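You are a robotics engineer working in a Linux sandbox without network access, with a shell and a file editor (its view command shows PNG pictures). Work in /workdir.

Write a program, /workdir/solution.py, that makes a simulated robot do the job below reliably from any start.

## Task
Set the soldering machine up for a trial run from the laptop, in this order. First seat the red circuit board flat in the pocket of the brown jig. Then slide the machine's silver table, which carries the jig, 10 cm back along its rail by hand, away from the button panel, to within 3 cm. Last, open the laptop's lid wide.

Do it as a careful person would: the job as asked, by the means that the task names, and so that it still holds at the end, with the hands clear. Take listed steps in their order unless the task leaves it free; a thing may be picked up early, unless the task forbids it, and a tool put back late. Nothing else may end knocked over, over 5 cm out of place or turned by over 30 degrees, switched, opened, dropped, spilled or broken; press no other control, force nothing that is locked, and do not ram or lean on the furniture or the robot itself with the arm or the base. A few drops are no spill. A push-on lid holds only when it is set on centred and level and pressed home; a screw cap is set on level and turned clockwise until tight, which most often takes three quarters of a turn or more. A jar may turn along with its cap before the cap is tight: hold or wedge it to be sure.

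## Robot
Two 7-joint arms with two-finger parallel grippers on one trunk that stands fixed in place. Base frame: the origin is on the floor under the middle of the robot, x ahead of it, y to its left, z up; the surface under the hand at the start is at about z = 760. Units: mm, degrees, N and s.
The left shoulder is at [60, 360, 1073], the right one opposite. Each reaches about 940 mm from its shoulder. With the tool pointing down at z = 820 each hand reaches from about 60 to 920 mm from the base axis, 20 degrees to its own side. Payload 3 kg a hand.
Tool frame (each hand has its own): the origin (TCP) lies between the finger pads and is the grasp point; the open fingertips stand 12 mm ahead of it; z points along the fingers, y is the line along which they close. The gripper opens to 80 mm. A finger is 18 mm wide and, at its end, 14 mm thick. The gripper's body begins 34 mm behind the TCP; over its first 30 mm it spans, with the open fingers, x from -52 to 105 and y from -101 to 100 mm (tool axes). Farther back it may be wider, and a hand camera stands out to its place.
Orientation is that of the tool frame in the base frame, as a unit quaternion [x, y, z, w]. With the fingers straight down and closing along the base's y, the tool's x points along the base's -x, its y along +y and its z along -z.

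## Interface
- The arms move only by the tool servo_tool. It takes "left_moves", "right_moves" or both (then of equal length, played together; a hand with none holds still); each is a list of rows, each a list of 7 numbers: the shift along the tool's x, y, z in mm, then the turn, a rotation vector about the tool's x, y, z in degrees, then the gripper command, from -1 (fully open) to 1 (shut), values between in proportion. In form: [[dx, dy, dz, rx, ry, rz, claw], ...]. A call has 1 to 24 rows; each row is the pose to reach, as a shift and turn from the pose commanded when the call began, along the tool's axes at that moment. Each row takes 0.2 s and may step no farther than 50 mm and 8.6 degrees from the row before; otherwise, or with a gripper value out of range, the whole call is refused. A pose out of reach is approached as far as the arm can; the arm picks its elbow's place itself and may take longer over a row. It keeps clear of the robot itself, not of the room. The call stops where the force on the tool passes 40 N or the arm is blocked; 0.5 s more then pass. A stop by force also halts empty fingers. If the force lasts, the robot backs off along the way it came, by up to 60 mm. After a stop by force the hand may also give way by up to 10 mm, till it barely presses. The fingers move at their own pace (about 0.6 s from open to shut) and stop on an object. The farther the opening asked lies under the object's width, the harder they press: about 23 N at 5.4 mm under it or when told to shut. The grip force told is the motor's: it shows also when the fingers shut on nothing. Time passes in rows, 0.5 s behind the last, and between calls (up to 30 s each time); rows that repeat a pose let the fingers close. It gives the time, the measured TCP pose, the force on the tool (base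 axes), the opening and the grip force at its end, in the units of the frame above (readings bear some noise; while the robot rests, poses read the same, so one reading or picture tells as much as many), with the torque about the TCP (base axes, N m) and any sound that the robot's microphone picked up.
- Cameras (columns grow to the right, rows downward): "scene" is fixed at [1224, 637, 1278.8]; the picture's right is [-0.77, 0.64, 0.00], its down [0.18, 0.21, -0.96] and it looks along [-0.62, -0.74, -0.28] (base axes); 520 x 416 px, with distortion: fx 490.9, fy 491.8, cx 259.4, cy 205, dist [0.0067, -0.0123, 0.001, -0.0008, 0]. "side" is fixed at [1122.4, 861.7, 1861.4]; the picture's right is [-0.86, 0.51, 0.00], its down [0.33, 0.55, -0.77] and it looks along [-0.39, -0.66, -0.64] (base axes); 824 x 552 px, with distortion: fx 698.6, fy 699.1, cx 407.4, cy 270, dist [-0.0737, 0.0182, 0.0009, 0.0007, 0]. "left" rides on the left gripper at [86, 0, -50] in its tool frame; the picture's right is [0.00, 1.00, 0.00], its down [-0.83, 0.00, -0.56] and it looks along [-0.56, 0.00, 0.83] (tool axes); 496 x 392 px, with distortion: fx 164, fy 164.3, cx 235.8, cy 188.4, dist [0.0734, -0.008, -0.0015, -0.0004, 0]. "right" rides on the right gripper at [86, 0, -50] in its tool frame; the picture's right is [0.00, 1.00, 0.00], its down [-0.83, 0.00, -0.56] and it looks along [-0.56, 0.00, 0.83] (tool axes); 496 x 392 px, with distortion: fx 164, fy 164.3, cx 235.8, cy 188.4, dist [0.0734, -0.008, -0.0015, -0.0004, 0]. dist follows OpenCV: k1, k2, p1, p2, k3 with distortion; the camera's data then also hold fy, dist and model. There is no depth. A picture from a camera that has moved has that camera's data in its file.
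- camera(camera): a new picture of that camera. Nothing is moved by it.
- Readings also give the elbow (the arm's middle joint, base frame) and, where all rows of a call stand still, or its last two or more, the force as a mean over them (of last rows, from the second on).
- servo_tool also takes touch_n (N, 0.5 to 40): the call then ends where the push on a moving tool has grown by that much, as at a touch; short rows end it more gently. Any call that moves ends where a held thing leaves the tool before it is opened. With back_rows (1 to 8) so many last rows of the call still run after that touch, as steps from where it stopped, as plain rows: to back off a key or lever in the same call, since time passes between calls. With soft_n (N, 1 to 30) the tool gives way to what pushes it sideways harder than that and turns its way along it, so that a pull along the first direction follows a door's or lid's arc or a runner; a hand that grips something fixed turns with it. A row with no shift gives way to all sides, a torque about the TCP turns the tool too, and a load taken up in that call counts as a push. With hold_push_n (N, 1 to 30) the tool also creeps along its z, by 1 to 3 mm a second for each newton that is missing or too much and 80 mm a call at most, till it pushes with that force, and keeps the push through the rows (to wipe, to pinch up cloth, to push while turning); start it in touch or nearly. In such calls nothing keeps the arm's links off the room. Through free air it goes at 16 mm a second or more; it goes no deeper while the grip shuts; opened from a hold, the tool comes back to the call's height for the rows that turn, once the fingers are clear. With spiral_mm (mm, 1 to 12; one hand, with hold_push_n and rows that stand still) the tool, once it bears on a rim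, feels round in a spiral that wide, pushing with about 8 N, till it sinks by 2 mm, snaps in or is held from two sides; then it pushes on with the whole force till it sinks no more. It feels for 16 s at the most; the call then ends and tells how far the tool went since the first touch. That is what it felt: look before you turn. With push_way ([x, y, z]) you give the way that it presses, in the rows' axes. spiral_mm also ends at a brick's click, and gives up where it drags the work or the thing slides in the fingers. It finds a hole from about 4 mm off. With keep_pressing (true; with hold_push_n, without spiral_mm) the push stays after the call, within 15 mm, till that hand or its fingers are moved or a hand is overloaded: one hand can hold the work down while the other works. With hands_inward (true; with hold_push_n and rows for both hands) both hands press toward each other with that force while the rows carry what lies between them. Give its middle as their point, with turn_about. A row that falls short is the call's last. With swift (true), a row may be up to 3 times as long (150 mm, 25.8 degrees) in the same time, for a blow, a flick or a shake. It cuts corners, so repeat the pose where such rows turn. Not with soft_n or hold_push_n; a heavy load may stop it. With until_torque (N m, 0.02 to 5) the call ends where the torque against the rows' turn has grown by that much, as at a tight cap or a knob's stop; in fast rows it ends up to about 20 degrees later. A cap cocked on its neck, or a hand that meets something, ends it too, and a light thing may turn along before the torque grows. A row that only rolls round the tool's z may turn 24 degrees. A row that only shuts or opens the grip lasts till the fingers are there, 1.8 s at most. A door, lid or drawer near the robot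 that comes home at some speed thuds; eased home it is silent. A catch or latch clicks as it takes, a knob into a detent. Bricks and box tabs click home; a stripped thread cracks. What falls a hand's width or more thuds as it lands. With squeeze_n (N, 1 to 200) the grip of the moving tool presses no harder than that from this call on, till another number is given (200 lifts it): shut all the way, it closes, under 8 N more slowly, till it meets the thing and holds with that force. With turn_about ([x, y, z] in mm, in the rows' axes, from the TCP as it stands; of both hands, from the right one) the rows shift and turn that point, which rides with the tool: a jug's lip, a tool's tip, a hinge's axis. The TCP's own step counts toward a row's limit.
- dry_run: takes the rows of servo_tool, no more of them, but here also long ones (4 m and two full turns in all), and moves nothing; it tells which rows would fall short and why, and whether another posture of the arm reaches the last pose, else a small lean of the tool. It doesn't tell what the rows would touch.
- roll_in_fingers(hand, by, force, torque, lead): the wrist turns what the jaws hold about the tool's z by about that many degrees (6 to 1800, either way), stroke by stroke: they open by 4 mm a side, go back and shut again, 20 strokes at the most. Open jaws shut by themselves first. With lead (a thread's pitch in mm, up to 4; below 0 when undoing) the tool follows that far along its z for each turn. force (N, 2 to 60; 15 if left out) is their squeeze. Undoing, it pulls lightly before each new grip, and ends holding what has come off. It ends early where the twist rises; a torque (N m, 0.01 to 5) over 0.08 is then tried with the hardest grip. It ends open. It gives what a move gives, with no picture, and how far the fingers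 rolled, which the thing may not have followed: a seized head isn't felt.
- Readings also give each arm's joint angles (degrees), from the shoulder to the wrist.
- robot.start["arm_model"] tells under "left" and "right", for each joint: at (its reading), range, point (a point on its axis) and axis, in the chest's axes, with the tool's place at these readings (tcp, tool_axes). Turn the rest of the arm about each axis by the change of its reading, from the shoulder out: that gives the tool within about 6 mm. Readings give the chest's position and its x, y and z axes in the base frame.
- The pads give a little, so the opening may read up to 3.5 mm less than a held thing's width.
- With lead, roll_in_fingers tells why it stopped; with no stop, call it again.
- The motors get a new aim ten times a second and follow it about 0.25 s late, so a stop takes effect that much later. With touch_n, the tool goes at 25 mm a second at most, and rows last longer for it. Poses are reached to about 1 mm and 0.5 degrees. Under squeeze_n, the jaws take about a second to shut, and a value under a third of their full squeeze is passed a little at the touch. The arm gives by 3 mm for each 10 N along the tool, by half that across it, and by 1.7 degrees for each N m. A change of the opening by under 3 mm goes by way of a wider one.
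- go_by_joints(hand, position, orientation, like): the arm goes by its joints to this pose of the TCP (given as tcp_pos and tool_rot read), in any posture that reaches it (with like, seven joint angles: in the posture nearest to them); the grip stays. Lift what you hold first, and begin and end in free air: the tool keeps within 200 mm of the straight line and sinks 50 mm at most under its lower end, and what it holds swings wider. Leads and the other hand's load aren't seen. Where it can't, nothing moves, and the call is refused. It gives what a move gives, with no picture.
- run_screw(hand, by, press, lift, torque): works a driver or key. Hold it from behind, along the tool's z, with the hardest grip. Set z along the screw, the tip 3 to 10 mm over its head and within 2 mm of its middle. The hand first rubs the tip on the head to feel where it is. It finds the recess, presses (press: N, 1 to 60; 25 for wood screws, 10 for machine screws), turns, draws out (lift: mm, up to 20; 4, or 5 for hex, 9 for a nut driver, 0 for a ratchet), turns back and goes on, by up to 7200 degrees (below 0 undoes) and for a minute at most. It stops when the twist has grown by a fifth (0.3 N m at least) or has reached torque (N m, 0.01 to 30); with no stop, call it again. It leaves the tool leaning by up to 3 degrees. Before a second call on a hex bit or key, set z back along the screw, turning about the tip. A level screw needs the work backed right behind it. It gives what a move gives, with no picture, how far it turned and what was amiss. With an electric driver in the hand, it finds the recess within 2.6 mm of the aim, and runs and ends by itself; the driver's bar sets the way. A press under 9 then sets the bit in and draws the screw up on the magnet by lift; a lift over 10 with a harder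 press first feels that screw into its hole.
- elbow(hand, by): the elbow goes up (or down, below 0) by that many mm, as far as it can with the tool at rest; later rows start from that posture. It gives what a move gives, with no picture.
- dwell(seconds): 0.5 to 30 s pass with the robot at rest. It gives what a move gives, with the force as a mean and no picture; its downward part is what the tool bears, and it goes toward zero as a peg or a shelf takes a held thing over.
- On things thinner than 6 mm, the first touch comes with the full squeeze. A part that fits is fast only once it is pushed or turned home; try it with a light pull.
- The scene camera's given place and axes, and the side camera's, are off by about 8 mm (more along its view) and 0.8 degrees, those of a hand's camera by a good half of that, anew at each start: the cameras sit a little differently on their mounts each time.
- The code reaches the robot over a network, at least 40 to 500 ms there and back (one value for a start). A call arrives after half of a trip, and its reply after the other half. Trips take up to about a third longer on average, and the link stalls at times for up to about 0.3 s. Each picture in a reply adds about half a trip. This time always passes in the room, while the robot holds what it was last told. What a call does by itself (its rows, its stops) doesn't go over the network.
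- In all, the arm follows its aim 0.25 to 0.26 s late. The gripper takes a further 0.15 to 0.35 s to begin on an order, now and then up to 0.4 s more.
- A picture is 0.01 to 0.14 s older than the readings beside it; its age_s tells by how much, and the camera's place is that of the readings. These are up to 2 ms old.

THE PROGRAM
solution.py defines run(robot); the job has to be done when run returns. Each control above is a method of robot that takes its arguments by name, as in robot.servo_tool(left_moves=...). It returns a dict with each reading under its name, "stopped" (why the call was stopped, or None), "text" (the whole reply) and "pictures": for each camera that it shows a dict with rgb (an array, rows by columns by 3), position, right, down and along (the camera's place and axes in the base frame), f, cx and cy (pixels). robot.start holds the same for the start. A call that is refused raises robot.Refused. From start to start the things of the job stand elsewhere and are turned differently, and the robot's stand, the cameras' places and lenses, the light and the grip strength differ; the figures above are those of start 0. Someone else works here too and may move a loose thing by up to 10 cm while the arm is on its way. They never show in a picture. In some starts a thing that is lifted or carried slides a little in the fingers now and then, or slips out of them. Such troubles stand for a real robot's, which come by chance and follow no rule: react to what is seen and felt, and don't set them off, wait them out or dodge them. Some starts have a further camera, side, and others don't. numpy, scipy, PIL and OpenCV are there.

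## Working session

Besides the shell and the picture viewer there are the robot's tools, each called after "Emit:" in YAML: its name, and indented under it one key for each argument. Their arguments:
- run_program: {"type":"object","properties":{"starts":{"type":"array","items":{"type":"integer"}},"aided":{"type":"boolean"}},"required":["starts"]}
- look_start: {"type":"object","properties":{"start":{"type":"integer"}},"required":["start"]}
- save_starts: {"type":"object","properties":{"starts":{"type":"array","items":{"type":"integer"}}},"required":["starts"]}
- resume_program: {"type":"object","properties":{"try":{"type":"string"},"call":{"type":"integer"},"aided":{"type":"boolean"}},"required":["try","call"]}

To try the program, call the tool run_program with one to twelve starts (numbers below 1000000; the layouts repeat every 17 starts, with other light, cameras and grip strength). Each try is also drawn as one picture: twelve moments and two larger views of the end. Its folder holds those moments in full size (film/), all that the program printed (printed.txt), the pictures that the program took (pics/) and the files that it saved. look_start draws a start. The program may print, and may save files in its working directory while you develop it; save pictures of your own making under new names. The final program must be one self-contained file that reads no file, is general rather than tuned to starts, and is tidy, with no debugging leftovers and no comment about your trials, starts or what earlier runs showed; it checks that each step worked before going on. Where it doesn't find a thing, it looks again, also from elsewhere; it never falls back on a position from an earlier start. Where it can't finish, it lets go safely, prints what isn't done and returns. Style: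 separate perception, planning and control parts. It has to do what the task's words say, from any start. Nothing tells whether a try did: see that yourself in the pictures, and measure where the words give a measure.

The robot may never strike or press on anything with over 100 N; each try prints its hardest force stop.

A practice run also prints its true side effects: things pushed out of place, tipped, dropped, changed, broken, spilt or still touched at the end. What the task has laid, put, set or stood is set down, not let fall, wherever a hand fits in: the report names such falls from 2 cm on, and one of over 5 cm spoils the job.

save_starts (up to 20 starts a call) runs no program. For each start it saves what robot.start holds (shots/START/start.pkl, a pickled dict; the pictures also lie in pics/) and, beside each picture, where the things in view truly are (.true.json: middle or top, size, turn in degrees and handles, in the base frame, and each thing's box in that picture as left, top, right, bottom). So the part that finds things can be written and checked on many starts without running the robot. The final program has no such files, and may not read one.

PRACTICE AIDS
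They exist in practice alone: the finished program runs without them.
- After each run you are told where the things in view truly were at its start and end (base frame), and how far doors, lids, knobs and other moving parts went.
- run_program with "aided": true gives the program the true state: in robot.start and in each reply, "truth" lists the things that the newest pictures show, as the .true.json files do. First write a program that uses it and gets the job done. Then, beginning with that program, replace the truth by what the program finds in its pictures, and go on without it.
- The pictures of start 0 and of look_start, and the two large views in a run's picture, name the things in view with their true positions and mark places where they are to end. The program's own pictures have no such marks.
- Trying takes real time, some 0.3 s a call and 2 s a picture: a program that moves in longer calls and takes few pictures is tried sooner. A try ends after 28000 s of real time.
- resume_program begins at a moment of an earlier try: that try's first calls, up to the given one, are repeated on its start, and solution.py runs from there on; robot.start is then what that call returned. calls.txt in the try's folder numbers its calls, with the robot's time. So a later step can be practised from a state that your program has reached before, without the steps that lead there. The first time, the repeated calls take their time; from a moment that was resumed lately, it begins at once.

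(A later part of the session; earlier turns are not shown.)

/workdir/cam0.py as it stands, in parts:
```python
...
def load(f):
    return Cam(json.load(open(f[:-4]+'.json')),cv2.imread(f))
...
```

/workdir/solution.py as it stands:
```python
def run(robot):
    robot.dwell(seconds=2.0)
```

Emit:
resume_program:
  try: "027_start166"
  call: 176

```text
start 166: the program ran to its end; ended at 301 s after 1 calls; force stops 0; side effects: pen was pushed out of place; board was dropped, not set down; picture: runs/028_start166/film.png
truly, at the start (base frame, mm): circuit board middle [445.0, -62.0, 766.0], turned 10.0 degrees; jig pocket top [780.0, 320.0, 960.0], turned -90.0 degrees; sliding table middle [854.0, 300.0, 929.0], slid to -0.0 (shut 0.0, open 380.0); laptop lid middle [802.0, -215.0, 791.0], turned to -0.0 degrees (shut 0.0, open 135.0); rubber stamp middle [515.0, -250.0, 794.0], turned -85.0 degrees; board jig middle [780.0, 320.0, 956.0], turned -90.0 degrees; red emergency stop middle [681.0, 48.0, 822.0], slid to 0.0 (shut 0.0, open 6.0); job card middle [530.0, -110.0, 761.0], turned -93.0 degrees; green cycle button middle [695.0, 262.0, 844.0], slid to -0.0 (shut 0.0, open 3.0); blue in button middle [695.0, 287.0, 844.0], slid to -0.0 (shut 0.0, open 3.0); circuit board middle [535.0, 236.0, 769.0], turned -91.0 degrees; table power switch middle [695.0, 77.0, 816.0], turned to 12.0 degrees (shut -12.0, open 12.0); usb lead middle [730.0, -26.0, 768.0]
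truly, at the end (base frame, mm): circuit board middle [570.0, 404.0, 770.0], turned 29.0 degrees; jig pocket top [780.0, 320.0, 960.0], turned -90.0 degrees; sliding table middle [854.0, 300.0, 929.0], slid to 0.0 (shut 0.0, open 380.0); laptop lid middle [802.0, -215.0, 791.0], turned to -0.0 degrees (shut 0.0, open 135.0); board jig middle [780.0, 320.0, 956.0], turned -90.0 degrees; soldering iron middle [874.0, 529.0, 905.0], turned -90.0 degrees; soldering station switch middle [689.0, 663.0, 964.0], turned to -12.0 degrees (shut -12.0, open 12.0); tester lid middle [360.0, -410.0, 843.0], turned to -0.0 degrees (shut 0.0, open 105.0); circuit board middle [535.0, 236.0, 769.0], turned -91.0 degrees; red emergency stop middle [681.0, 48.0, 822.0], slid to 0.0 (shut 0.0, open 6.0); pen middle [555.0, 455.0, 766.0], turned -2.0 degrees; splash guard middle [1093.0, 464.0, 1013.0], turned to -0.0 degrees (shut 0.0, open 105.0); left brass roller brush middle [1084.0, 497.0, 993.0], turned to 0.0 degrees (shut 0.0, open 360.0); test button middle [343.0, -506.0, 813.0], slid to -0.0 (shut 0.0, open 3.0); dross tray middle [1084.0, 478.0, 962.0], turned -90.0 degrees; charger lead middle [583.0, -557.0, 767.0]
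truly, parts that move: sliding table slides from 0 (shut) to 380 (open) mm: -0 at the start, -0 to -0 on the way, 0 at the end; laptop lid turns from 0 (shut) to 135 (open) degrees: -0 at the start, -0 to -0 on the way, -0 at the end; red emergency stop slides from 0 (shut) to 6 (open) mm: 0 at the start, 0 to 0 on the way, 0 at the end; green cycle button slides from 0 (shut) to 3 (open) mm: -0 at the start, -0 to -0 on the way, -0 at the end; blue in button slides from 0 (shut) to 3 (open) mm: -0 at the start, -0 to -0 on the way, -0 at the end; table power switch turns from -12 (shut) to 12 (open) degrees: 12 at the start, 12 to 12 on the way, 12 at the end; tester lid turns from 0 (shut) to 105 (open) degrees: -0 at the start, -0 to -0 on the way, -0 at the end; test button slides from 0 (shut) to 3 (open) mm: -0 at the start, -0 to -0 on the way, -0 at the end
```

Emit:
resume_program:
  try: "027_start166"
  call: 88

```text
start 166: the program ran to its end; ended at 181 s after 1 calls; force stops 0; side effects: pen was pushed out of place; board was dropped, not set down; picture: runs/029_start166/film.png
truly, at the start (base frame, mm): circuit board middle [445.0, -62.0, 766.0], turned 10.0 degrees; jig pocket top [780.0, 320.0, 960.0], turned -90.0 degrees; sliding table middle [854.0, 300.0, 929.0], slid to -0.0 (shut 0.0, open 380.0); laptop lid middle [802.0, -215.0, 791.0], turned to -0.0 degrees (shut 0.0, open 135.0); rubber stamp middle [515.0, -250.0, 794.0], turned -85.0 degrees; board jig middle [780.0, 320.0, 956.0], turned -90.0 degrees; red emergency stop middle [681.0, 48.0, 822.0], slid to 0.0 (shut 0.0, open 6.0); job card middle [530.0, -110.0, 761.0], turned -93.0 degrees; green cycle button middle [695.0, 262.0, 844.0], slid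 to -0.0 (shut 0.0, open 3.0); blue in button middle [695.0, 287.0, 844.0], slid to -0.0 (shut 0.0, open 3.0); circuit board middle [535.0, 236.0, 769.0], turned -91.0 degrees; table power switch middle [695.0, 77.0, 816.0], turned to 12.0 degrees (shut -12.0, open 12.0); usb lead middle [730.0, -26.0, 768.0]
truly, at the end (base frame, mm): circuit board middle [570.0, 404.0, 770.0], turned 29.0 degrees; jig pocket top [780.0, 320.0, 960.0], turned -90.0 degrees; sliding table middle [854.0, 300.0, 929.0], slid to 0.0 (shut 0.0, open 380.0); laptop lid middle [802.0, -215.0, 791.0], turned to -0.0 degrees (shut 0.0, open 135.0); board jig middle [780.0, 320.0, 956.0], turned -90.0 degrees; soldering iron middle [874.0, 529.0, 905.0], turned -90.0 degrees; circuit board middle [535.0, 236.0, 769.0], turned -91.0 degrees; red emergency stop middle [681.0, 48.0, 822.0], slid to 0.0 (shut 0.0, open 6.0); soldering station switch middle [689.0, 663.0, 964.0], turned to -12.0 degrees (shut -12.0, open 12.0); pen middle [555.0, 455.0, 766.0], turned -2.0 degrees; splash guard middle [1093.0, 464.0, 1013.0], turned to -0.0 degrees (shut 0.0, open 105.0); dross tray middle [1084.0, 478.0, 962.0], turned -90.0 degrees; left brass roller brush middle [1084.0, 497.0, 993.0], turned to 0.0 degrees (shut 0.0, open 360.0); circuit board middle [540.0, 512.0, 769.0], turned -90.0 degrees; blue board tray middle [535.0, 144.0, 766.0], turned -90.0 degrees; tester lid middle [360.0, -410.0, 843.0], turned to -0.0 degrees (shut 0.0, open 105.0)
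truly, parts that move: sliding table slides from 0 (shut) to 380 (open) mm: -0 at the start, -0 to -0 on the way, 0 at the end; laptop lid turns from 0 (shut) to 135 (open) degrees: -0 at the start, -0 to -0 on the way, -0 at the end; red emergency stop slides from 0 (shut) to 6 (open) mm: 0 at the start, 0 to 0 on the way, 0 at the end; green cycle button slides from 0 (shut) to 3 (open) mm: -0 at the start, -0 to -0 on the way, -0 at the end; blue in button slides from 0 (shut) to 3 (open) mm: -0 at the start, -0 to -0 on the way, -0 at the end; table power switch turns from -12 (shut) to 12 (open) degrees: 12 at the start, 12 to 12 on the way, 12 at the end; tester lid turns from 0 (shut) to 105 (open) degrees: -0 at the start, -0 to -0 on the way, -0 at the end; test button slides from 0 (shut) to 3 (open) mm: -0 at the start, -0 to -0 on the way, -0 at the end
```

Emit:
resume_program:
  try: "027_start166"
  call: 68

```text
start 166: the program ran to its end; ended at 145 s after 1 calls; force stops 0; side effects: none; picture: runs/030_start166/film.png
truly, at the start (base frame, mm): circuit board middle [445.0, -62.0, 766.0], turned 10.0 degrees; jig pocket top [780.0, 320.0, 960.0], turned -90.0 degrees; sliding table middle [854.0, 300.0, 929.0], slid to -0.0 (shut 0.0, open 380.0); laptop lid middle [802.0, -215.0, 791.0], turned to -0.0 degrees (shut 0.0, open 135.0); rubber stamp middle [515.0, -250.0, 794.0], turned -85.0 degrees; board jig middle [780.0, 320.0, 956.0], turned -90.0 degrees; red emergency stop middle [681.0, 48.0, 822.0], slid to 0.0 (shut 0.0, open 6.0); job card middle [530.0, -110.0, 761.0], turned -93.0 degrees; green cycle button middle [695.0, 262.0, 844.0], slid to -0.0 (shut 0.0, open 3.0); blue in button middle [695.0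, 287.0, 844.0], slid to -0.0 (shut 0.0, open 3.0); circuit board middle [535.0, 236.0, 769.0], turned -91.0 degrees; table power switch middle [695.0, 77.0, 816.0], turned to 12.0 degrees (shut -12.0, open 12.0); usb lead middle [730.0, -26.0, 768.0]
truly, at the end (base frame, mm): circuit board middle [440.0, -57.0, 766.0], turned 12.0 degrees; jig pocket top [780.0, 320.0, 960.0], turned -90.0 degrees; sliding table middle [854.0, 300.0, 929.0], slid to -0.0 (shut 0.0, open 380.0); laptop lid middle [802.0, -215.0, 791.0], turned to -0.0 degrees (shut 0.0, open 135.0); job card middle [531.0, -110.0, 761.0], turned -93.0 degrees; blue board tray middle [535.0, 144.0, 766.0], turned -90.0 degrees; rubber stamp middle [515.0, -250.0, 794.0], turned -85.0 degrees; red emergency stop middle [681.0, 48.0, 822.0], slid to 0.0 (shut 0.0, open 6.0); circuit board middle [535.0, 236.0, 769.0], turned -91.0 degrees; usb lead middle [730.0, -26.0, 768.0]; ink pad middle [535.0, -355.0, 766.0], turned -88.0 degrees; board jig middle [780.0, 320.0, 956.0], turned -90.0 degrees; tester lid middle [360.0, -410.0, 843.0], turned to -0.0 degrees (shut 0.0, open 105.0); yellow reset button middle [695.0, 261.0, 812.0], slid to -0.0 (shut 0.0, open 3.0); pen middle [550.0, 420.0, 765.0], turned -8.0 degrees; laptop middle [804.0, -215.0, 772.0], turned -110.0 degrees
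truly, parts that move: sliding table slides from 0 (shut) to 380 (open) mm: -0 at the start, -0 to -0 on the way, -0 at the end; laptop lid turns from 0 (shut) to 135 (open) degrees: -0 at the start, -0 to -0 on the way, -0 at the end; red emergency stop slides from 0 (shut) to 6 (open) mm: 0 at the start, 0 to 0 on the way, 0 at the end; green cycle button slides from 0 (shut) to 3 (open) mm: -0 at the start, -0 to -0 on the way, -0 at the end; blue in button slides from 0 (shut) to 3 (open) mm: -0 at the start, -0 to -0 on the way, -0 at the end; table power switch turns from -12 (shut) to 12 (open) degrees: 12 at the start, 12 to 12 on the way, 12 at the end; tester lid turns from 0 (shut) to 105 (open) degrees: -0 at the start, -0 to -0 on the way, -0 at the end; test button slides from 0 (shut) to 3 (open) mm: -0 at the start, -0 to -0 on the way, -0 at the end
```

```bash
cd /workdir && cp final_v3.py solution.py && python3 - <<'E'
import pickle,glob,numpy as np,os
from scipy.spatial.transform import Rotation as R
S=[];L=[];n=0
for run in sorted(glob.glob('runs/0[12]*_start*')):
    if not os.path.exists(run+'/log.pkl') or run[5:8] in('015','018'): continue
    log=pickle.load(open(run+'/log.pkl','rb')); last=log[0][2]; prev=None; t0=None
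    for k,(nm,kw,o) in enumerate(log):
        if 'left_tcp_pos' in o:
            if 'left the tool' in (o.get('stopped') or '') and 'left hand' in o['stopped']: L.append((run[5:].replace('_start','/'),[round(x) for x in o['left_tcp_pos']][::2],round(o['left_finger_gap'])))
            last=o
            if not(66<o['left_finger_gap']<74 and o['left_grip_force']>5): prev=None
        if nm=='camera' and 66<last['left_finger_gap']<74 and last['left_grip_force']>5:
            T=[t for t in o.get('truth',[]) if t['name']=='circuit board' and np.linalg.norm(np.array(t['centre'])-last['left_tcp_pos'])<50]
            if T and abs(R.from_quat(last['left_tool_rot']).as_matrix()[2,2])>0.9:
                p=R.from_quat(last['left_tool_rot']).inv().apply(np.array(T[0]['centre'])-last['left_tcp_pos'])
                if prev is not None:
                    n+=1
                    if np.abs(p-prev[0]).max()>2.2: S.append((run[5:].replace('_start','/'),k,(p-prev[0]).round(1).tolist(),prev[1],T[0]['tilt']))
                prev=(p,T[0]['tilt'])
print(n,len(S)); [print(s) for s in S[:14]]
print(len(L),[l for l in L if l[1][0]>590 and l[1][1]>950])
E
```

```text
352 9
('010/8', 32, [-0.2, 0.1, 6.0], 0, 3)
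('012/100', 127, [0.5, 0.2, 3.4], 0, 1)
('023/143', 35, [0.9, -0.2, 4.6], 0, 1)
('023/146', 32, [0.0, -0.2, 4.2], 0, 0)
('023/147', 50, [0.7, 0.1, 2.5], 10, 4)
('024/144', 51, [0.0, 1.0, 2.4], 0, 1)
('024/212', 49, [-0.1, -0.7, 3.5], 3, 1)
('024/215', 31, [0.7, 0.3, 3.0], 0, 0)
('026/166', 142, [-0.1, 0.1, 3.4], 0, 1)
44 [('010/10', [751, 1022], 21), ('011/102', [606, 1010], 0), ('014/111', [760, 986], 0), ('017/113', [616, 972], 0), ('017/113', [623, 1013], 0), ('017/113', [612, 1012], 21), ('019/122', [688, 1018], 20), ('021/140', [607, 997], 0), ('023/145', [779, 1012], 3), ('026/166', [781, 986], 25), ('027/166', [707, 1008], 21)]
```

```bash
cd /workdir && ls && wc -l solution.py && grep -n "GRIP_DEPTH" -r src/ && cat final.sh
```

```text
cache
calls.py
cam0.py
crop.py
d1.py
d10.py
d11.py
d12.py
d13.py
d14.py
d15.py
d16.py
d17.py
d18.py
d19.py
d2.py
d20.py
d21.py
d22.py
d23.py
d3.py
d4.py
d5.py
d6.py
d7.py
d8.py
d9.py
dev.py
e1.py
e2.py
e3.py
e4.py
e5.py
e6.py
ed.py
final.sh
final_v1.py
final_v2.py
final_v3.py
lib0.py
mk.sh
mont.py
pics
runs
sheet.py
shots
solution.py
spy.py
src
src_v1
src_v2
src_v3
start0
stress.py
stress2.py
stress3.py
stress4.py
stress5.py
stress6.py
stress7.py
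summ.py
t1.py
t2.py
tab.py
v
1212 solution.py
src/e_job.py:113:        if arm.feel(above, step=5.0) or arm.feel(above) or arm.feel(over_board(board, -GRIP_DEPTH, *grip)):
src/c_plan.py:11:GRIP_DEPTH = 7.0
src/c_plan.py:116:            if body_is_clear(over_board(board, -GRIP_DEPTH, along, across, lean), machine):
src/c_plan.py:164:    return over_board(board, -GRIP_DEPTH, along - np.copysign(FINGER_STAGGER, along))
cat src/[a-e]_*.py | grep -v "print('DBG" > solution.py
```

```bash
cd /workdir && sed -n 1,620p solution.py
```

```text
"""Set the soldering machine up: seat the red board, slide the table back, open the laptop.

The left hand does the board and the table, the right hand the laptop.  Everything is found with
the hand cameras and by touch.  Units are mm, degrees and N, in the robot's base frame.
"""
import contextlib
import itertools
from dataclasses import dataclass

import cv2
import numpy as np
from scipy.optimize import least_squares
from scipy.spatial.transform import Rotation

UP = np.array([0.0, 0.0, 1.0])
BENCH_Z = 760.0

# Shapes of the things.  A size is (along the thing's x, along its y).
BOARD_SIZE = (88.0, 72.0)
BOARD_HEIGHT = 12.0
BOARD_THICKNESS = 2.8
BOARD_CORNERS = np.array([(1, 1, 0), (-1, 1, 0), (-1, -1, 0), (1, -1, 0)]) * (*BOARD_SIZE, 0) / 2
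JIG_SIZE = (114.0, 95.0)
POCKET_SIZE = (91.3, 75.4)
JIG_NOTCHES = (15.0, 23.0)
JIG_HEIGHT = 32.0
TABLE_HEIGHT = 180.0
LID_SIZE = (212.0, 318.0)
LID_THICKNESS = 8.0
LAPTOP_HEIGHT = 35.0
HINGE_RADIUS = 203.5
HINGE_DEPTH = 5.0
SCREEN_SIZE = (171.0, 298.0)
SCREEN_RADIUS = 108.5

# The gripper, in its tool frame.
FINGERTIP = 12.0
FINGER_WIDTH = 18.0
FINGER_THICKNESS = 14.0
FULL_GAP = 80.0
CAMERA_PLACE = (86.0, 0.0, -50.6)
BODY_CORNERS = np.array(list(itertools.product((-52.0, 105.0), (-101.0, 101.0), (-34.0, -64.0))))


class Failure(Exception):
    """A step could not be done."""


@dataclass(frozen=True)
class Pose:
    """A place and an orientation."""
    pos: np.ndarray
    rot: Rotation

    @staticmethod
    def level(pos, yaw):
        return Pose(np.array(pos, float), Rotation.from_euler("z", yaw, degrees=True))

    @property
    def yaw(self):
        x = self.axis(0)
        return float(np.degrees(np.arctan2(x[1], x[0])))

    @property
    def tilt(self):
        return float(np.degrees(np.arccos(min(1.0, abs(self.axis(2)[2])))))

    def axis(self, index):
        return self.rot.as_matrix()[:, index]

    def at(self, local):
        return self.pos + self.rot.apply(local)

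    def levelled(self):
        return Pose.level(self.pos, self.yaw)

    def shifted(self, shift):
        return Pose(self.pos + shift, self.rot)

    def at_height(self, height):
        return Pose(np.array([*self.pos[:2], height]), self.rot)

    def backed(self, distance):
        return self.shifted(-distance * self.axis(2))

    def inverse(self):
        return Pose(-self.rot.inv().apply(self.pos), self.rot.inv())

    def __mul__(self, other):
        return Pose(self.at(other.pos), self.rot * other.rot)

    def distance(self, other):
        return float(np.linalg.norm(self.pos - other.pos))

    def angle(self, other):
        return float(np.degrees((self.rot.inv() * other.rot).magnitude()))


def facing(thing, yaw):
    """Of a symmetric thing's two poses half a turn apart, the one whose yaw is nearer to `yaw`."""
    if np.cos(np.radians(thing.yaw - yaw)) >= 0:
        return thing
    return thing * Pose.level((0, 0, 0), 180)


def lid_pose(hinge, angle):
    """The lid's frame at an opening angle: the hinge's frame, turned about its y."""
    return hinge * Pose(np.zeros(3), Rotation.from_euler("y", angle, degrees=True))


# ======================================================================================
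# Perception
# ======================================================================================

MOUNT_SIGMA = np.array([0.5, 0.5, 0.5, 4.0, 4.0, 7.0])
JIG_CONTRAST = (2.5, -1.0, -1.0)
BOARD_CONTRAST = (1.0, -1.0, 0.0)
LID_CONTRAST = (0.5, 0.0, 0.5)
# A held board shows its red side face to the camera, and so seems to lie a little nearer to it.
SIDE_FACE_SHIFT = np.array([-0.9, 0.0, 0.0])


class Eye:
    """What is learnt about one hand camera: how it really sits on its mount, and its colour cast.

    The bias is the level shift between the places told of the camera and of the hand.  The cast is
    read off the gripper's grey housing, which fills the bottom of each picture.
    """

    def __init__(self, picture, tool):
        offset, along = picture["position"] - tool.at(CAMERA_PLACE), np.array(picture["along"])
        self.bias = offset - along * offset[2] / along[2]
        self.mount = np.zeros(6)
        housing = picture["rgb"][-len(picture["rgb"]) // 14:].reshape(-1, 3) + 1.0
        self.gains = 1 / np.median(housing / housing.mean(1, keepdims=True), 0)


class View:
    """One picture of a hand camera, with the pose and the opening of the hand that took it."""

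    def __init__(self, picture, eye, tool, gap):
        self.eye, self.tool = eye, tool
        self.rgb = (picture["rgb"] * eye.gains).astype(np.float32)
        axes = np.array([picture["right"], picture["down"], picture["along"]], float).T
        self.camera = Pose(picture["position"] - eye.bias, Rotation.from_matrix(axes))
        self.focal = np.array([picture["f"], picture.get("fy", picture["f"])])
        self.centre = np.array([picture["cx"], picture["cy"]])
        self.distortion = np.array(picture.get("dist", np.zeros(5)), float)
        self.clear = np.zeros(self.rgb.shape[:2], np.float32)
        self.clear[2:int(0.9 * len(self.clear)), 2:-2] = 1
        for side in (-1, 1):
            tip = [(x, side * (gap / 2 + y), z) for x in (-10, 10) for y in (-1, 15) for z in (-8, 13)]
            root = [(x, side * (gap / 2 + y), -30) for x in (-12, 12) for y in (3, 28)]
            self.hide(tool.at(tip + root))

    def project(self, points, mount=None):
        """Pixels of points in the base frame; far off the picture for those out of sight."""
        mount = self.eye.mount if mount is None else mount
        camera = self.camera * Pose(mount[3:], Rotation.from_rotvec(mount[:3], degrees=True))
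        local = (np.asarray(points) - camera.pos) @ camera.rot.as_matrix()
        depth = np.maximum(local[..., 2], 1e-3)
        x, y = local[..., 0] / depth, local[..., 1] / depth
        hidden = x * x + y * y > 4.5
        x, y = np.where(hidden, 0.0, x), np.where(hidden, 0.0, y)
        k1, k2, p1, p2, k3 = self.distortion
        r2 = x * x + y * y
        radial = 1 + r2 * (k1 + r2 * (k2 + r2 * k3))
        bent = np.stack([x * radial + 2 * p1 * x * y + p2 * (r2 + 2 * x * x),
                         y * radial + 2 * p2 * x * y + p1 * (r2 + 2 * y * y)], -1)
        return np.where(hidden[..., None], -1000.0, bent * self.focal + self.centre)

    @staticmethod
    def sample(image, pixels):
        grid = pixels.reshape(pixels.shape[0], -1, 2).astype(np.float32)
        return cv2.remap(image, grid[..., 0], grid[..., 1], cv2.INTER_LINEAR).reshape(pixels.shape[:-1])

    def contrast(self, weights):
        return self.rgb @ np.float32(weights)

    def excess(self, channel, other):
        """By what share one colour channel exceeds another, for each pixel."""
        soft = cv2.GaussianBlur(self.rgb, (0, 0), 0.8)
        return (soft[..., channel] - soft[..., other]) / (np.maximum(soft[..., channel], soft[..., other]) + 15)

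    def redness(self):
        """By what share red exceeds both green and blue: high for pure red, but not for pink."""
        return np.minimum(self.excess(0, 1), self.excess(0, 2))

    def hide(self, corners):
        """Leave out of all later measurements what lies behind a solid with these corners."""
        hull = cv2.convexHull(np.int32(self.project(corners)))
        cv2.fillConvexPoly(self.clear, hull, 0)
        cv2.polylines(self.clear, [hull], True, 0, 4 if self.eye.mount.any() else 12)


def ramp(values, no, yes):
    """Evidence from -1 (at `no`) to 1 (at `yes`)."""
    return np.clip(2 * (values - no) / (yes - no) - 1, -1, 1).astype(np.float32)


def search_level(view, evidence, centre, reach, step, yaws, size):
    """Best level placement of a rectangle near `centre` and at its height.

    The evidence should be 1 on the shape and -1 around it.  Gives the pose and a score up to 1.
    """
    margin = 0.15 * min(size)
    radius = int(np.hypot(*size) / 2 / step + margin / step) + 1
    span = np.arange(-int(reach / step) - radius, int(reach / step) + radius + 1) * step
    grid = np.stack([*np.meshgrid(span, span, indexing="ij"), np.zeros((len(span),) * 2)], -1) + centre
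    plan = view.sample(evidence * view.clear, view.project(grid))
    gx, gy = np.meshgrid(*[np.arange(-radius, radius + 1) * step] * 2, indexing="ij")
    best = (None, -1.0)
    for yaw in yaws:
        c, s = np.cos(np.radians(yaw)), np.sin(np.radians(yaw))
        x, y = np.abs(c * gx + s * gy), np.abs(c * gy - s * gx)
        shape = (x < size[0] / 2) & (y < size[1] / 2)
        around = (x < size[0] / 2 + margin) & (y < size[1] / 2 + margin) & ~shape
        stencil = np.float32(shape / shape.sum() - around / around.sum()) / 2
        scores = cv2.matchTemplate(plan, stencil, cv2.TM_CCORR)
        i, j = np.unravel_index(scores.argmax(), scores.shape)
        if scores[i, j] > best[1]:
            best = (Pose.level(grid[i + radius, j + radius], yaw), float(scores[i, j]))
    return best


def outline(size, spacing, notches=(0.0, 0.0), outward=1):
    """Points on a rectangle's sides, rows of: place, direction along the side, direction off the face."""
    rows = []
    for axis, sign in itertools.product((0, 1), (-1, 1)):
        along, across = np.eye(3)[axis], sign * np.eye(3)[1 - axis]
        half = size[axis] / 2 - spacing
        for t in np.linspace(-half, half, int(2 * half / spacing) + 1):
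            if not notches[axis] or abs(t) > notches[axis] / 2 + spacing:
                rows.append([t * along + size[1 - axis] / 2 * across, along, outward * across])
    return np.array(rows)


JIG_OUTSIDE = outline(JIG_SIZE, 3.0, JIG_NOTCHES)
JIG_OUTLINE = np.concatenate([JIG_OUTSIDE, outline(POCKET_SIZE, 3.0, JIG_NOTCHES, -1)])
BOARD_OUTLINE = outline(BOARD_SIZE, 2.5)
BOARD_FACE = np.array(list(itertools.product(np.linspace(-0.9, 0.9, 20), repeat=2))) @ np.diag(BOARD_CORNERS[0])[:2]
LID_OUTLINE = outline(LID_SIZE, 10.0)


def find_edges(view, image, pose, model, reach, mount):
    """Where the picture falls off most steeply across each model edge, within `reach` mm.

    Gives the model points that were seen, their edge pixels and normals, and how many were in sight.
    """
    points = pose.at(model[:, 0])
    pixels = view.project(points, mount)
    along = view.project(points + pose.rot.apply(model[:, 1]), mount) - pixels
    off = view.project(points + pose.rot.apply(model[:, 2]), mount) - pixels
    along /= np.linalg.norm(along, axis=1, keepdims=True) + 1e-9
    normal = np.stack([-along[:, 1], along[:, 0]], 1)
    scale = (normal * off).sum(1)
    normal *= np.sign(scale)[:, None]
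    limit = np.clip(reach * np.abs(scale), 2.0, 25.0)[:, None]
    steps = np.arange(-np.ceil(limit.max()) - 2, np.ceil(limit.max()) + 2.1, 0.5)
    line = pixels[:, None] + steps[None, :, None] * normal[:, None]
    profile = np.mean([view.sample(image, line + t * along[:, None]) for t in (-2, -1, 0, 1, 2)], 0)
    fall = -np.gradient(cv2.GaussianBlur(profile, (9, 1), 1.5), axis=1)
    window = np.abs(steps) <= limit
    peak = np.where(window, fall * (1 - 0.4 * (steps / limit) ** 2), -np.inf).argmax(1)
    rows = np.arange(len(peak))
    before, top, after = (fall[rows, peak + k] for k in (-1, 0, 1))
    offset = steps[peak] + 0.25 * np.clip((after - before) / np.maximum(2 * top - before - after, 1e-6), -2, 2)
    found = pixels + offset[:, None] * normal
    in_sight = np.minimum(view.sample(view.clear, pixels), view.sample(view.clear, found)) > 0.99
    seen = in_sight & (top > 1.2) & (top >= before) & (top >= after)
    return model[seen, 0], found[seen], normal[seen], int(in_sight.sum())


def fit_outline(views, contrast, model, guess, sigma, reaches, calibrate=False):
    """Refine a pose until the model's edges lie on those of the pictures.

    `sigma` tells how far the guess may be off: shifts, then turns, along the thing's own axes.
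    With `calibrate` the camera's mount is fitted too.  Gives the pose, the mount, and the share of
    the outline in sight that lies on an edge.
    """
    images = [view.contrast(contrast) for view in views]
    known_mount = views[0].eye.mount
    sigma = np.concatenate([sigma, MOUNT_SIGMA]) if calibrate else np.array(sigma, float)
    state = np.concatenate([np.zeros(6), known_mount]) if calibrate else np.zeros(6)

    def unpack(values):
        moved = guess * Pose(values[:3], Rotation.from_rotvec(values[3:6], degrees=True))
        return moved, values[6:] if calibrate else known_mount

    def misses(values, edges):
        pose, mount = unpack(values)
        return np.concatenate([((view.project(pose.at(points), mount) - found) * normal).sum(1)
                               for view, (points, found, normal, _) in zip(views, edges) if len(points)])

    def cost(values, edges, slack):
        miss = misses(values, edges)
        robust = np.sign(miss) * slack * np.sqrt(np.log1p((miss / slack) ** 2))
        return np.concatenate([robust, values / sigma])

    for reach in reaches:
        pose, mount = unpack(state)
        edges = [find_edges(view, image, pose, model, reach, mount) for view, image in zip(views, images)]
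        if sum(len(found[0]) for found in edges) < 20:
            return guess, known_mount, 0.0
        slack = max(0.4, reach / 4)
        state = least_squares(cost, state, args=(edges, slack), x_scale=sigma, method="lm", xtol=1e-4).x
    in_sight = max(sum(found[3] for found in edges), len(views) * len(model) / 2)
    return (*unpack(state), float((np.abs(misses(state, edges)) < 1.0).sum() / in_sight))


def brown_evidence(view):
    warm = view.excess(0, 1)
    return np.minimum(np.minimum(ramp(warm, 0.04, 0.12), ramp(warm, 0.5, 0.4)),
                      np.minimum(ramp(view.excess(1, 2), -0.1, -0.03), ramp(view.excess(1, 2), 0.35, 0.25)))


def spot_jig(view):
    """Rough pose of the jig's top from afar, or None."""
    middle = BENCH_Z + TABLE_HEIGHT + 0.7 * JIG_HEIGHT
    centre = np.array([*(view.tool.pos[:2] + (150, 0)), middle])
    pose, score = search_level(view, brown_evidence(view), centre, 330, 4.0, range(-90, 90, 6),
                               (JIG_SIZE[0] + 12, JIG_SIZE[1] + 4))
    return facing(pose, 0.0).shifted(0.3 * JIG_HEIGHT * UP) if score > 0.6 else None


def measure_jig(view, guess):
    """Pose of the empty jig's top from close by, or None."""
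    yaws = guess.yaw + np.arange(-44, 45, 2)
    found, _ = search_level(view, brown_evidence(view), guess.pos, 120, 2.0, yaws, JIG_SIZE)
    fits = [fit_outline([view], JIG_CONTRAST, JIG_OUTLINE, found * Pose.level((x, y, 0), 0),
                        (5, 5, 6, 0.4, 0.4, 3), (5, 3, 1.5)) for x in (-7, 0, 7, 14) for y in (-5, 0, 5)]
    pose, _, quality = max(fits, key=lambda fit: fit[2])
    return pose.levelled() if quality > 0.65 else None


def calibrate_on_jig(views, guess):
    """Fit the camera's mount and the jig's pose together.  The views must differ in orientation."""
    eye, points = views[0].eye, JIG_OUTSIDE[::10, 0]
    sightings = [(view, measure_jig(view, guess)) for view in views]
    sightings = [(view, view.project(seen.at(points))) for view, seen in sightings if seen]
    if len(sightings) < 3:
        return None

    def misses(values):
        placed = (guess * Pose.level(values[:3], values[3])).at(points)
        return np.concatenate([(view.project(placed, values[4:]) - pixels).ravel() for view, pixels in sightings]
                              + [values[4:] / MOUNT_SIGMA])

    rough = least_squares(misses, np.zeros(10), loss="soft_l1").x
    eye.mount = rough[4:]
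    pose, eye.mount, quality = fit_outline(views, JIG_CONTRAST, JIG_OUTLINE, guess * Pose.level(rough[:3], rough[3]),
                                           (10, 10, 10, 0.02, 0.02, 3), (3, 2, 1.2, 1.2), calibrate=True)
    return pose.levelled() if quality > 0.6 else None


def red_evidence(view):
    """Red by its hue, and by its strength as well: shaded brown has nearly the hue of glossy red."""
    redness = view.redness()
    strength = cv2.GaussianBlur(view.contrast(BOARD_CONTRAST), (0, 0), 0.8)
    vivid = strength[(redness > 0.5) & (view.clear > 0)]
    full = np.percentile(vivid, 70) if len(vivid) > 100 else 100.0
    return np.minimum(ramp(redness, 0.15, 0.4), ramp(strength, 0.15 * full, 0.65 * full))


def patch_poses(view, evidence):
    """The poses, however tilted, at which the board would cover one of the patches of evidence."""
    patches = cv2.morphologyEx(np.uint8(evidence * view.clear > 0), cv2.MORPH_CLOSE, np.ones((3, 3), np.uint8))
    lens = np.array([[view.focal[0], 0, view.centre[0]], [0, view.focal[1], view.centre[1]], [0, 0, 1]])
    for contour in cv2.findContours(patches, cv2.RETR_EXTERNAL, cv2.CHAIN_APPROX_SIMPLE)[0]:
        corners = cv2.convexHull(contour, clockwise=True)[:, 0]
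        if len(corners) < 4 or cv2.contourArea(corners) < 200:
            continue
        while len(corners) > 4:
            corners = max((np.delete(corners, k, 0) for k in range(len(corners))), key=cv2.contourArea)
        for first in (0, 1):
            _, turns, places, _ = cv2.solvePnPGeneric(BOARD_CORNERS, np.roll(corners, first, 0).astype(float), lens,
                                                      view.distortion, flags=cv2.SOLVEPNP_IPPE)
            for turn, place in zip(turns, places):
                if np.isfinite(turn).all() and np.isfinite(place).all():
                    yield view.camera * Pose(place.ravel(), Rotation.from_rotvec(turn.ravel()))


def fit_board(view, start):
    """The board's pose near a starting pose, and how well it explains the picture, up to 1."""
    pose, _, quality = fit_outline([view], BOARD_CONTRAST, BOARD_OUTLINE, start, (8, 8, 8, 5, 5, 5), (9, 5, 2.5, 1.2))
    redness = np.percentile(view.sample(view.redness(), view.project(pose.at(BOARD_FACE))), 75)
    return pose, quality if redness > 0.33 else 0.0


def is_wrong_way_up(view, board):
    """Whether the board shows its parts.  They are green, or grey and darker than glare on the red is."""
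    pixels = view.project(board.at(BOARD_FACE))
    red, redness, clear = (view.sample(image, pixels)
                           for image in (view.contrast((1, 0, 0)), view.excess(0, 1), view.clear))
    parts = (redness < -0.04) | ((redness < 0.06) & (red < np.median(red)))
    return (parts & (clear > 0.99)).mean() > 0.09


def search_board(view, centres, reach, allowed, guesses=()):
    """Pose of the board's upper face at an allowed place, or None.  It lies within `reach` of a centre."""
    red = red_evidence(view)
    starts = [search_level(view, red, centre, reach, 2.0 if reach < 150 else 4.0, range(first, first + 90, 6),
                           BOARD_SIZE)[0] for centre in centres for first in (-45, 45)]
    fits = [fit_board(view, start) for start in (*guesses, *starts, *patch_poses(view, red))]
    fits = [(pose, quality - pose.tilt / 400) for pose, quality in fits
            if allowed(pose) and (quality > 0.7 or quality > 0.55 and is_wrong_way_up(view, pose))]
    return max(fits, key=lambda fit: fit[1])[0] if fits else None


def measure_board(view, guess, reach, turn=30.0):
    """Exact pose of the board's upper face, or None.  It is within `reach` and `turn` of the guess."""
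    def near(found):
        return found.distance(guess) < reach and facing(found, guess.yaw).angle(guess) < turn

    pose, quality = fit_board(view, guess)
    if quality < 0.82 or not near(pose):
        pose = search_board(view, [guess.pos], reach, near, [guess])
    return pose and facing(pose, guess.yaw)


def board_in_hand(view, held):
    """The held board's pose in the tool frame, as the picture shows it now midway between the fingers."""
    seen = measure_board(view, view.tool * held, 25)
    seen = seen and view.tool.inverse() * seen
    return seen.shifted(SIDE_FACE_SHIFT) if seen and abs(seen.pos[1]) < 3.0 else held


def remeasure_jig(view, guess, model, least_quality=0.5):
    """Pose of the jig's top by some of its edges, from a guess that is good to a few mm, or None."""
    pose, _, quality = fit_outline([view], JIG_CONTRAST, model, guess, (3, 3, 0.5, 0.2, 0.2, 2), (6, 3, 1.2))
    return pose.levelled() if quality > least_quality else None


def track_jig(view, jig):
    """The jig's pose as seen past the held board, or the known one if too little of it shows."""
    seen = remeasure_jig(view, jig, JIG_OUTLINE)
    return seen.at_height(jig.pos[2]) if seen else jig


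def measure_laptop(view):
    """Pose of the shut lid's top, x pointing away from the robot to the hinge, or None."""
    green, brightness = view.excess(1, 0), view.rgb.mean(2)
    bench = np.median(brightness[green > 0.08]) if (green > 0.08).any() else 60.0
    silver = np.minimum(ramp(np.abs(green), 0.13, 0.05), ramp(brightness, 1.1 * bench, 1.6 * bench))
    centre = np.array([*(view.tool.pos[:2] + (130, 0)), BENCH_Z + LAPTOP_HEIGHT])
    pose, score = search_level(view, silver, centre, 300, 5.0, range(-60, 61, 3), (LID_SIZE[0] + 15, LID_SIZE[1]))
    if score < 0.65:
        return None
    pose, _, quality = fit_outline([view], LID_CONTRAST, LID_OUTLINE, pose.shifted(8 * pose.axis(0)),
                                   (10, 10, 4, 0.3, 0.3, 3), (14, 8, 4))
    return pose.levelled() if quality > 0.5 else None


def measure_lid_angle(view, hinge):
    """How far the lid stands open, or None: its lit screen is bright or blue, unlike what is around it."""
    blue = np.minimum(ramp(view.excess(2, 0), 0.07, 0.17), ramp(view.excess(1, 0), 0.05, 0.15))
    blue = np.minimum(blue, ramp(view.rgb[..., 2], 70, 110))
    brightest = np.percentile(view.rgb[..., 2], 99)
    lit = np.maximum(blue, ramp(view.rgb[..., 2], 0.8 * brightest, 0.97 * brightest))
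    x, y = np.meshgrid(*[np.linspace(-0.62, 0.62, 50)] * 2)
    inside = np.maximum(np.abs(x), np.abs(y)) < 0.5
    points = np.stack([x * SCREEN_SIZE[0] - SCREEN_RADIUS, y * SCREEN_SIZE[1], 0 * x + HINGE_DEPTH - LID_THICKNESS], -1)
    best = (None, 0.35)
    for angle in range(40, 141):
        pixels = view.project(lid_pose(hinge, angle).at(points.reshape(-1, 3))).reshape(*x.shape, 2)
        light = view.sample(lit * view.clear, pixels)
        score = (light[inside].mean() - light[~inside].mean()) / 2
        if score > best[1] and (view.sample(blue, pixels)[inside] > 0).mean() > 0.08:
            best = (angle, score)
    return best[0]


# ======================================================================================
# Planning
# ======================================================================================

SHOULDERS = {"left": np.array([60.0, 360.0]), "right": np.array([60.0, -360.0])}
PANEL_FRONT = -97.0
STOP_BUTTON_SIDE = -240.0
STOP_BUTTON_LENGTH = 20.0
GRIP_DEPTH = 7.0
CARRY_HEIGHT = 36.0
LOW_CARRY_Z = BENCH_Z + 90.0
FRONT_SPOT = np.array([-205.0, 0.0, 0.0])
FINGER_STAGGER = 28.0
TABLE_TRAVEL = 100.0
TABLE_EDGE_DEPTH = JIG_HEIGHT + 6.0
LID_GOAL = 127.0
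LID_WIDE = 117.0
LID_CATCH_SIDE = -100.0
LID_CATCH_LEAN = 15.0
LID_CATCH_ANGLE = 5.5
LID_FIRST_LIFT = 34.0
LID_HOOK_DEPTH = 13.0
LOWER_PAD_TIP = np.array([0.0, FULL_GAP / 2, FINGERTIP])


def hand_turn(lean=0.0, roll=0.0):
    """Fingers down in a thing's frame, then leant towards its x and rolled about their own length."""
    return Rotation.from_euler("YZ", (180.0 - lean, roll), degrees=True)


def hand_at(frame, place, yaw=0.0, lean=0.0, roll=0.0, point=(0.0, 0.0, 0.0)):
    """The tool pose that puts a point of the tool at a place in a thing's frame."""
    turn = Rotation.from_euler("z", yaw, degrees=True) * hand_turn(lean, roll)
    return frame * Pose(np.array(place, float) - turn.apply(point), turn)


def hand_down(x, y, z, yaw=0.0):
    return hand_at(Pose.level((x, y, z), yaw), (0, 0, 0))


REST = {"left": hand_down(480, 330, 1150), "right": hand_down(540, -480, 1180)}
HANDOVER = hand_at(Pose.level((420, 0, 970), -90), (0, 0, 0), lean=90)
JIG_LOOKOUTS = [hand_down(560, y, 1180) for y in (240, 100, 400, -50)]
BOARD_LOOKOUTS = [hand_down(x, y, 1090) for x, y in ((300, 0), (460, 200), (380, -140), (620, 220), (760, 220),
                                                     (520, 400), (560, -40))]
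LAPTOP_LOOKOUTS = [hand_down(x, y, 1120) for x, y in ((620, -280), (620, -420), (560, -150), (480, -330))]


def calibration_poses(jig):
    """Views of the jig that differ enough in orientation to tell how the camera is mounted."""
    return [hand_at(jig, (10, 10, 50), yaw=45), hand_at(jig, (0, 0, 78), lean=20),
            hand_at(jig, (10, -10, 50), yaw=-45), hand_at(jig, (10, 0, 45))]


def lookouts_past_board(jig):
    """Poses from which a jig that has been moved is not hidden by the board in the hand."""
    return [hand_at(jig, place) for place in ((45, 0, 110), (115, 0, 110), (-25, 0, 110))]


def for_wrist(board, side):
    """The board's pose with its x in the half circle that this side's wrist turns to with ease."""
    heading = np.degrees(np.arctan2(*(board.pos[:2] - SHOULDERS[side])[::-1]))
    return facing(board, min(0.0, heading + 5.0) if side == "left" else max(0.0, heading - 5.0))


def turning_forwards(tool, goal):
    """The way to a goal.  A wide turn of the hand goes by its forward pose, so the wrist is not wound up."""
    return [hand_down(*tool.pos), goal] if tool.angle(goal) > 150 else [goal]


def over_board(board, height, along=0.0, across=0.0, lean=0.0):
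    """Open fingers at both long edges of the board, their tips `height` short of its upper face."""
    return hand_at(board, (along, across, 0), lean=lean, point=(0, 0, FINGERTIP + height))


def body_is_clear(tool, machine):
    """Whether the gripper's body keeps off the things on the bench and off the machine's panel.

    `machine` is the pose of the jig on the table at its front stop.
    """
    corners = tool.at(BODY_CORNERS)
    low, high = machine.inverse().at(corners).min(0), machine.inverse().at(corners).max(0)
    at_stop_button = low[1] < STOP_BUTTON_SIDE and high[0] > PANEL_FRONT - STOP_BUTTON_LENGTH
    at_panel = (high[0] > PANEL_FRONT or at_stop_button) and low[2] < 5 - JIG_HEIGHT
    return corners[:, 2].min() > BENCH_Z + 22 and not at_panel


def can_rest_at(board, machine):
    """Whether something could bear the board there: the bench or a tray, the table or the jig."""
    lowest = board.at(BOARD_CORNERS)[:, 2].min()
    behind_panel = machine.inverse().at(board.pos)[0] - PANEL_FRONT
    on_bench = behind_panel < 20 and -20 < lowest - BENCH_Z < 50
    return on_bench or (behind_panel > -20 and -45 < lowest - machine.pos[2] < 35)


def viewpoint(board, height, machine):
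    """A pose with the fingers down, `height` above the board's highest corner, from which to see it."""
    top = np.array([*board.pos[:2], board.at(BOARD_CORNERS)[:, 2].max()])
    if top[2] > machine.pos[2] - 45:
        top[2] = max(top[2], machine.pos[2] - 10)
    poses = [over_board(Pose.level(top, board.yaw), height)]
    poses += [over_board(Pose.level(top, machine.yaw), height, -back) for back in range(0, 120, 20)]
    return next((pose for pose in poses if body_is_clear(pose, machine)), poses[-1])


def grips(board, machine):
    """Ways to grip the board, as arguments of over_board, the best first."""
    uphill = 1 if board.axis(0)[2] > 0 else -1
    places = [(0, 0), (20 * uphill, 0), (0, 2.5), (0, -2.5), (-20 * uphill, 0), (32 * uphill, 0), (-32 * uphill, 0)]
    upright = float(np.degrees(np.arcsin(board.axis(0)[2])))
    leans = (0.0, -upright / 2, -upright, 12 - upright, -12 - upright)
    for along, across in places:
        for lean in leans:
            if body_is_clear(over_board(board, -GRIP_DEPTH, along, across, lean), machine):
                yield along, across, lean
                break


def grip_depth(held):
    """How far the fingertips reach beyond the board's upper face, for its pose in the tool frame."""
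    tips = [(side * FINGER_WIDTH / 2, 0, FINGERTIP) for side in (-0.6, 0.6)]
    return -held.inverse().at(tips)[:, 2].min()


def carry_route(tool, held, jig, machine):
    """Low over the bench to the machine's front, up, and in over the jig."""
    over_jig = to_seat(tool, tool * held, jig, CARRY_HEIGHT)
    front = to_seat(tool, tool * held, machine.shifted(machine.rot.apply(FRONT_SPOT)), CARRY_HEIGHT)
    if machine.inverse().at(tool.pos)[0] > FRONT_SPOT[0]:
        return [tool.at_height(max(tool.pos[2], over_jig.pos[2])), over_jig]
    return [tool.at_height(LOW_CARRY_Z), front.at_height(LOW_CARRY_Z), front, over_jig]


def off_the_panel(board, machine):
    """The shift and the turn that bring a board near the panel towards where it can be gripped."""
    way = (machine.at(FRONT_SPOT) - board.pos) * (1, 1, 0)
    return way * min(1.0, 25.0 / np.linalg.norm(way)), -seat_error(board, machine).yaw


def off_the_obstacle(board, torque):
    """The same for a board beside a thing on which one finger has come down; the torque tells which."""
    return -18.0 * np.sign(board.axis(0) @ torque) * board.levelled().axis(1), 0.0


def dragging_stroke(board, machine, shift, turn):
    """First and last pose of fingertips that drag the board, turning it as far as the panel leaves room."""
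    for back, share in ((0, 0.5), (20, 0.5), (20, 0.3), (20, 0.15), (20, 0), (30, 0), (40, 0)):
        spot = Pose.level(board.pos - back * machine.axis(0), machine.yaw)
```

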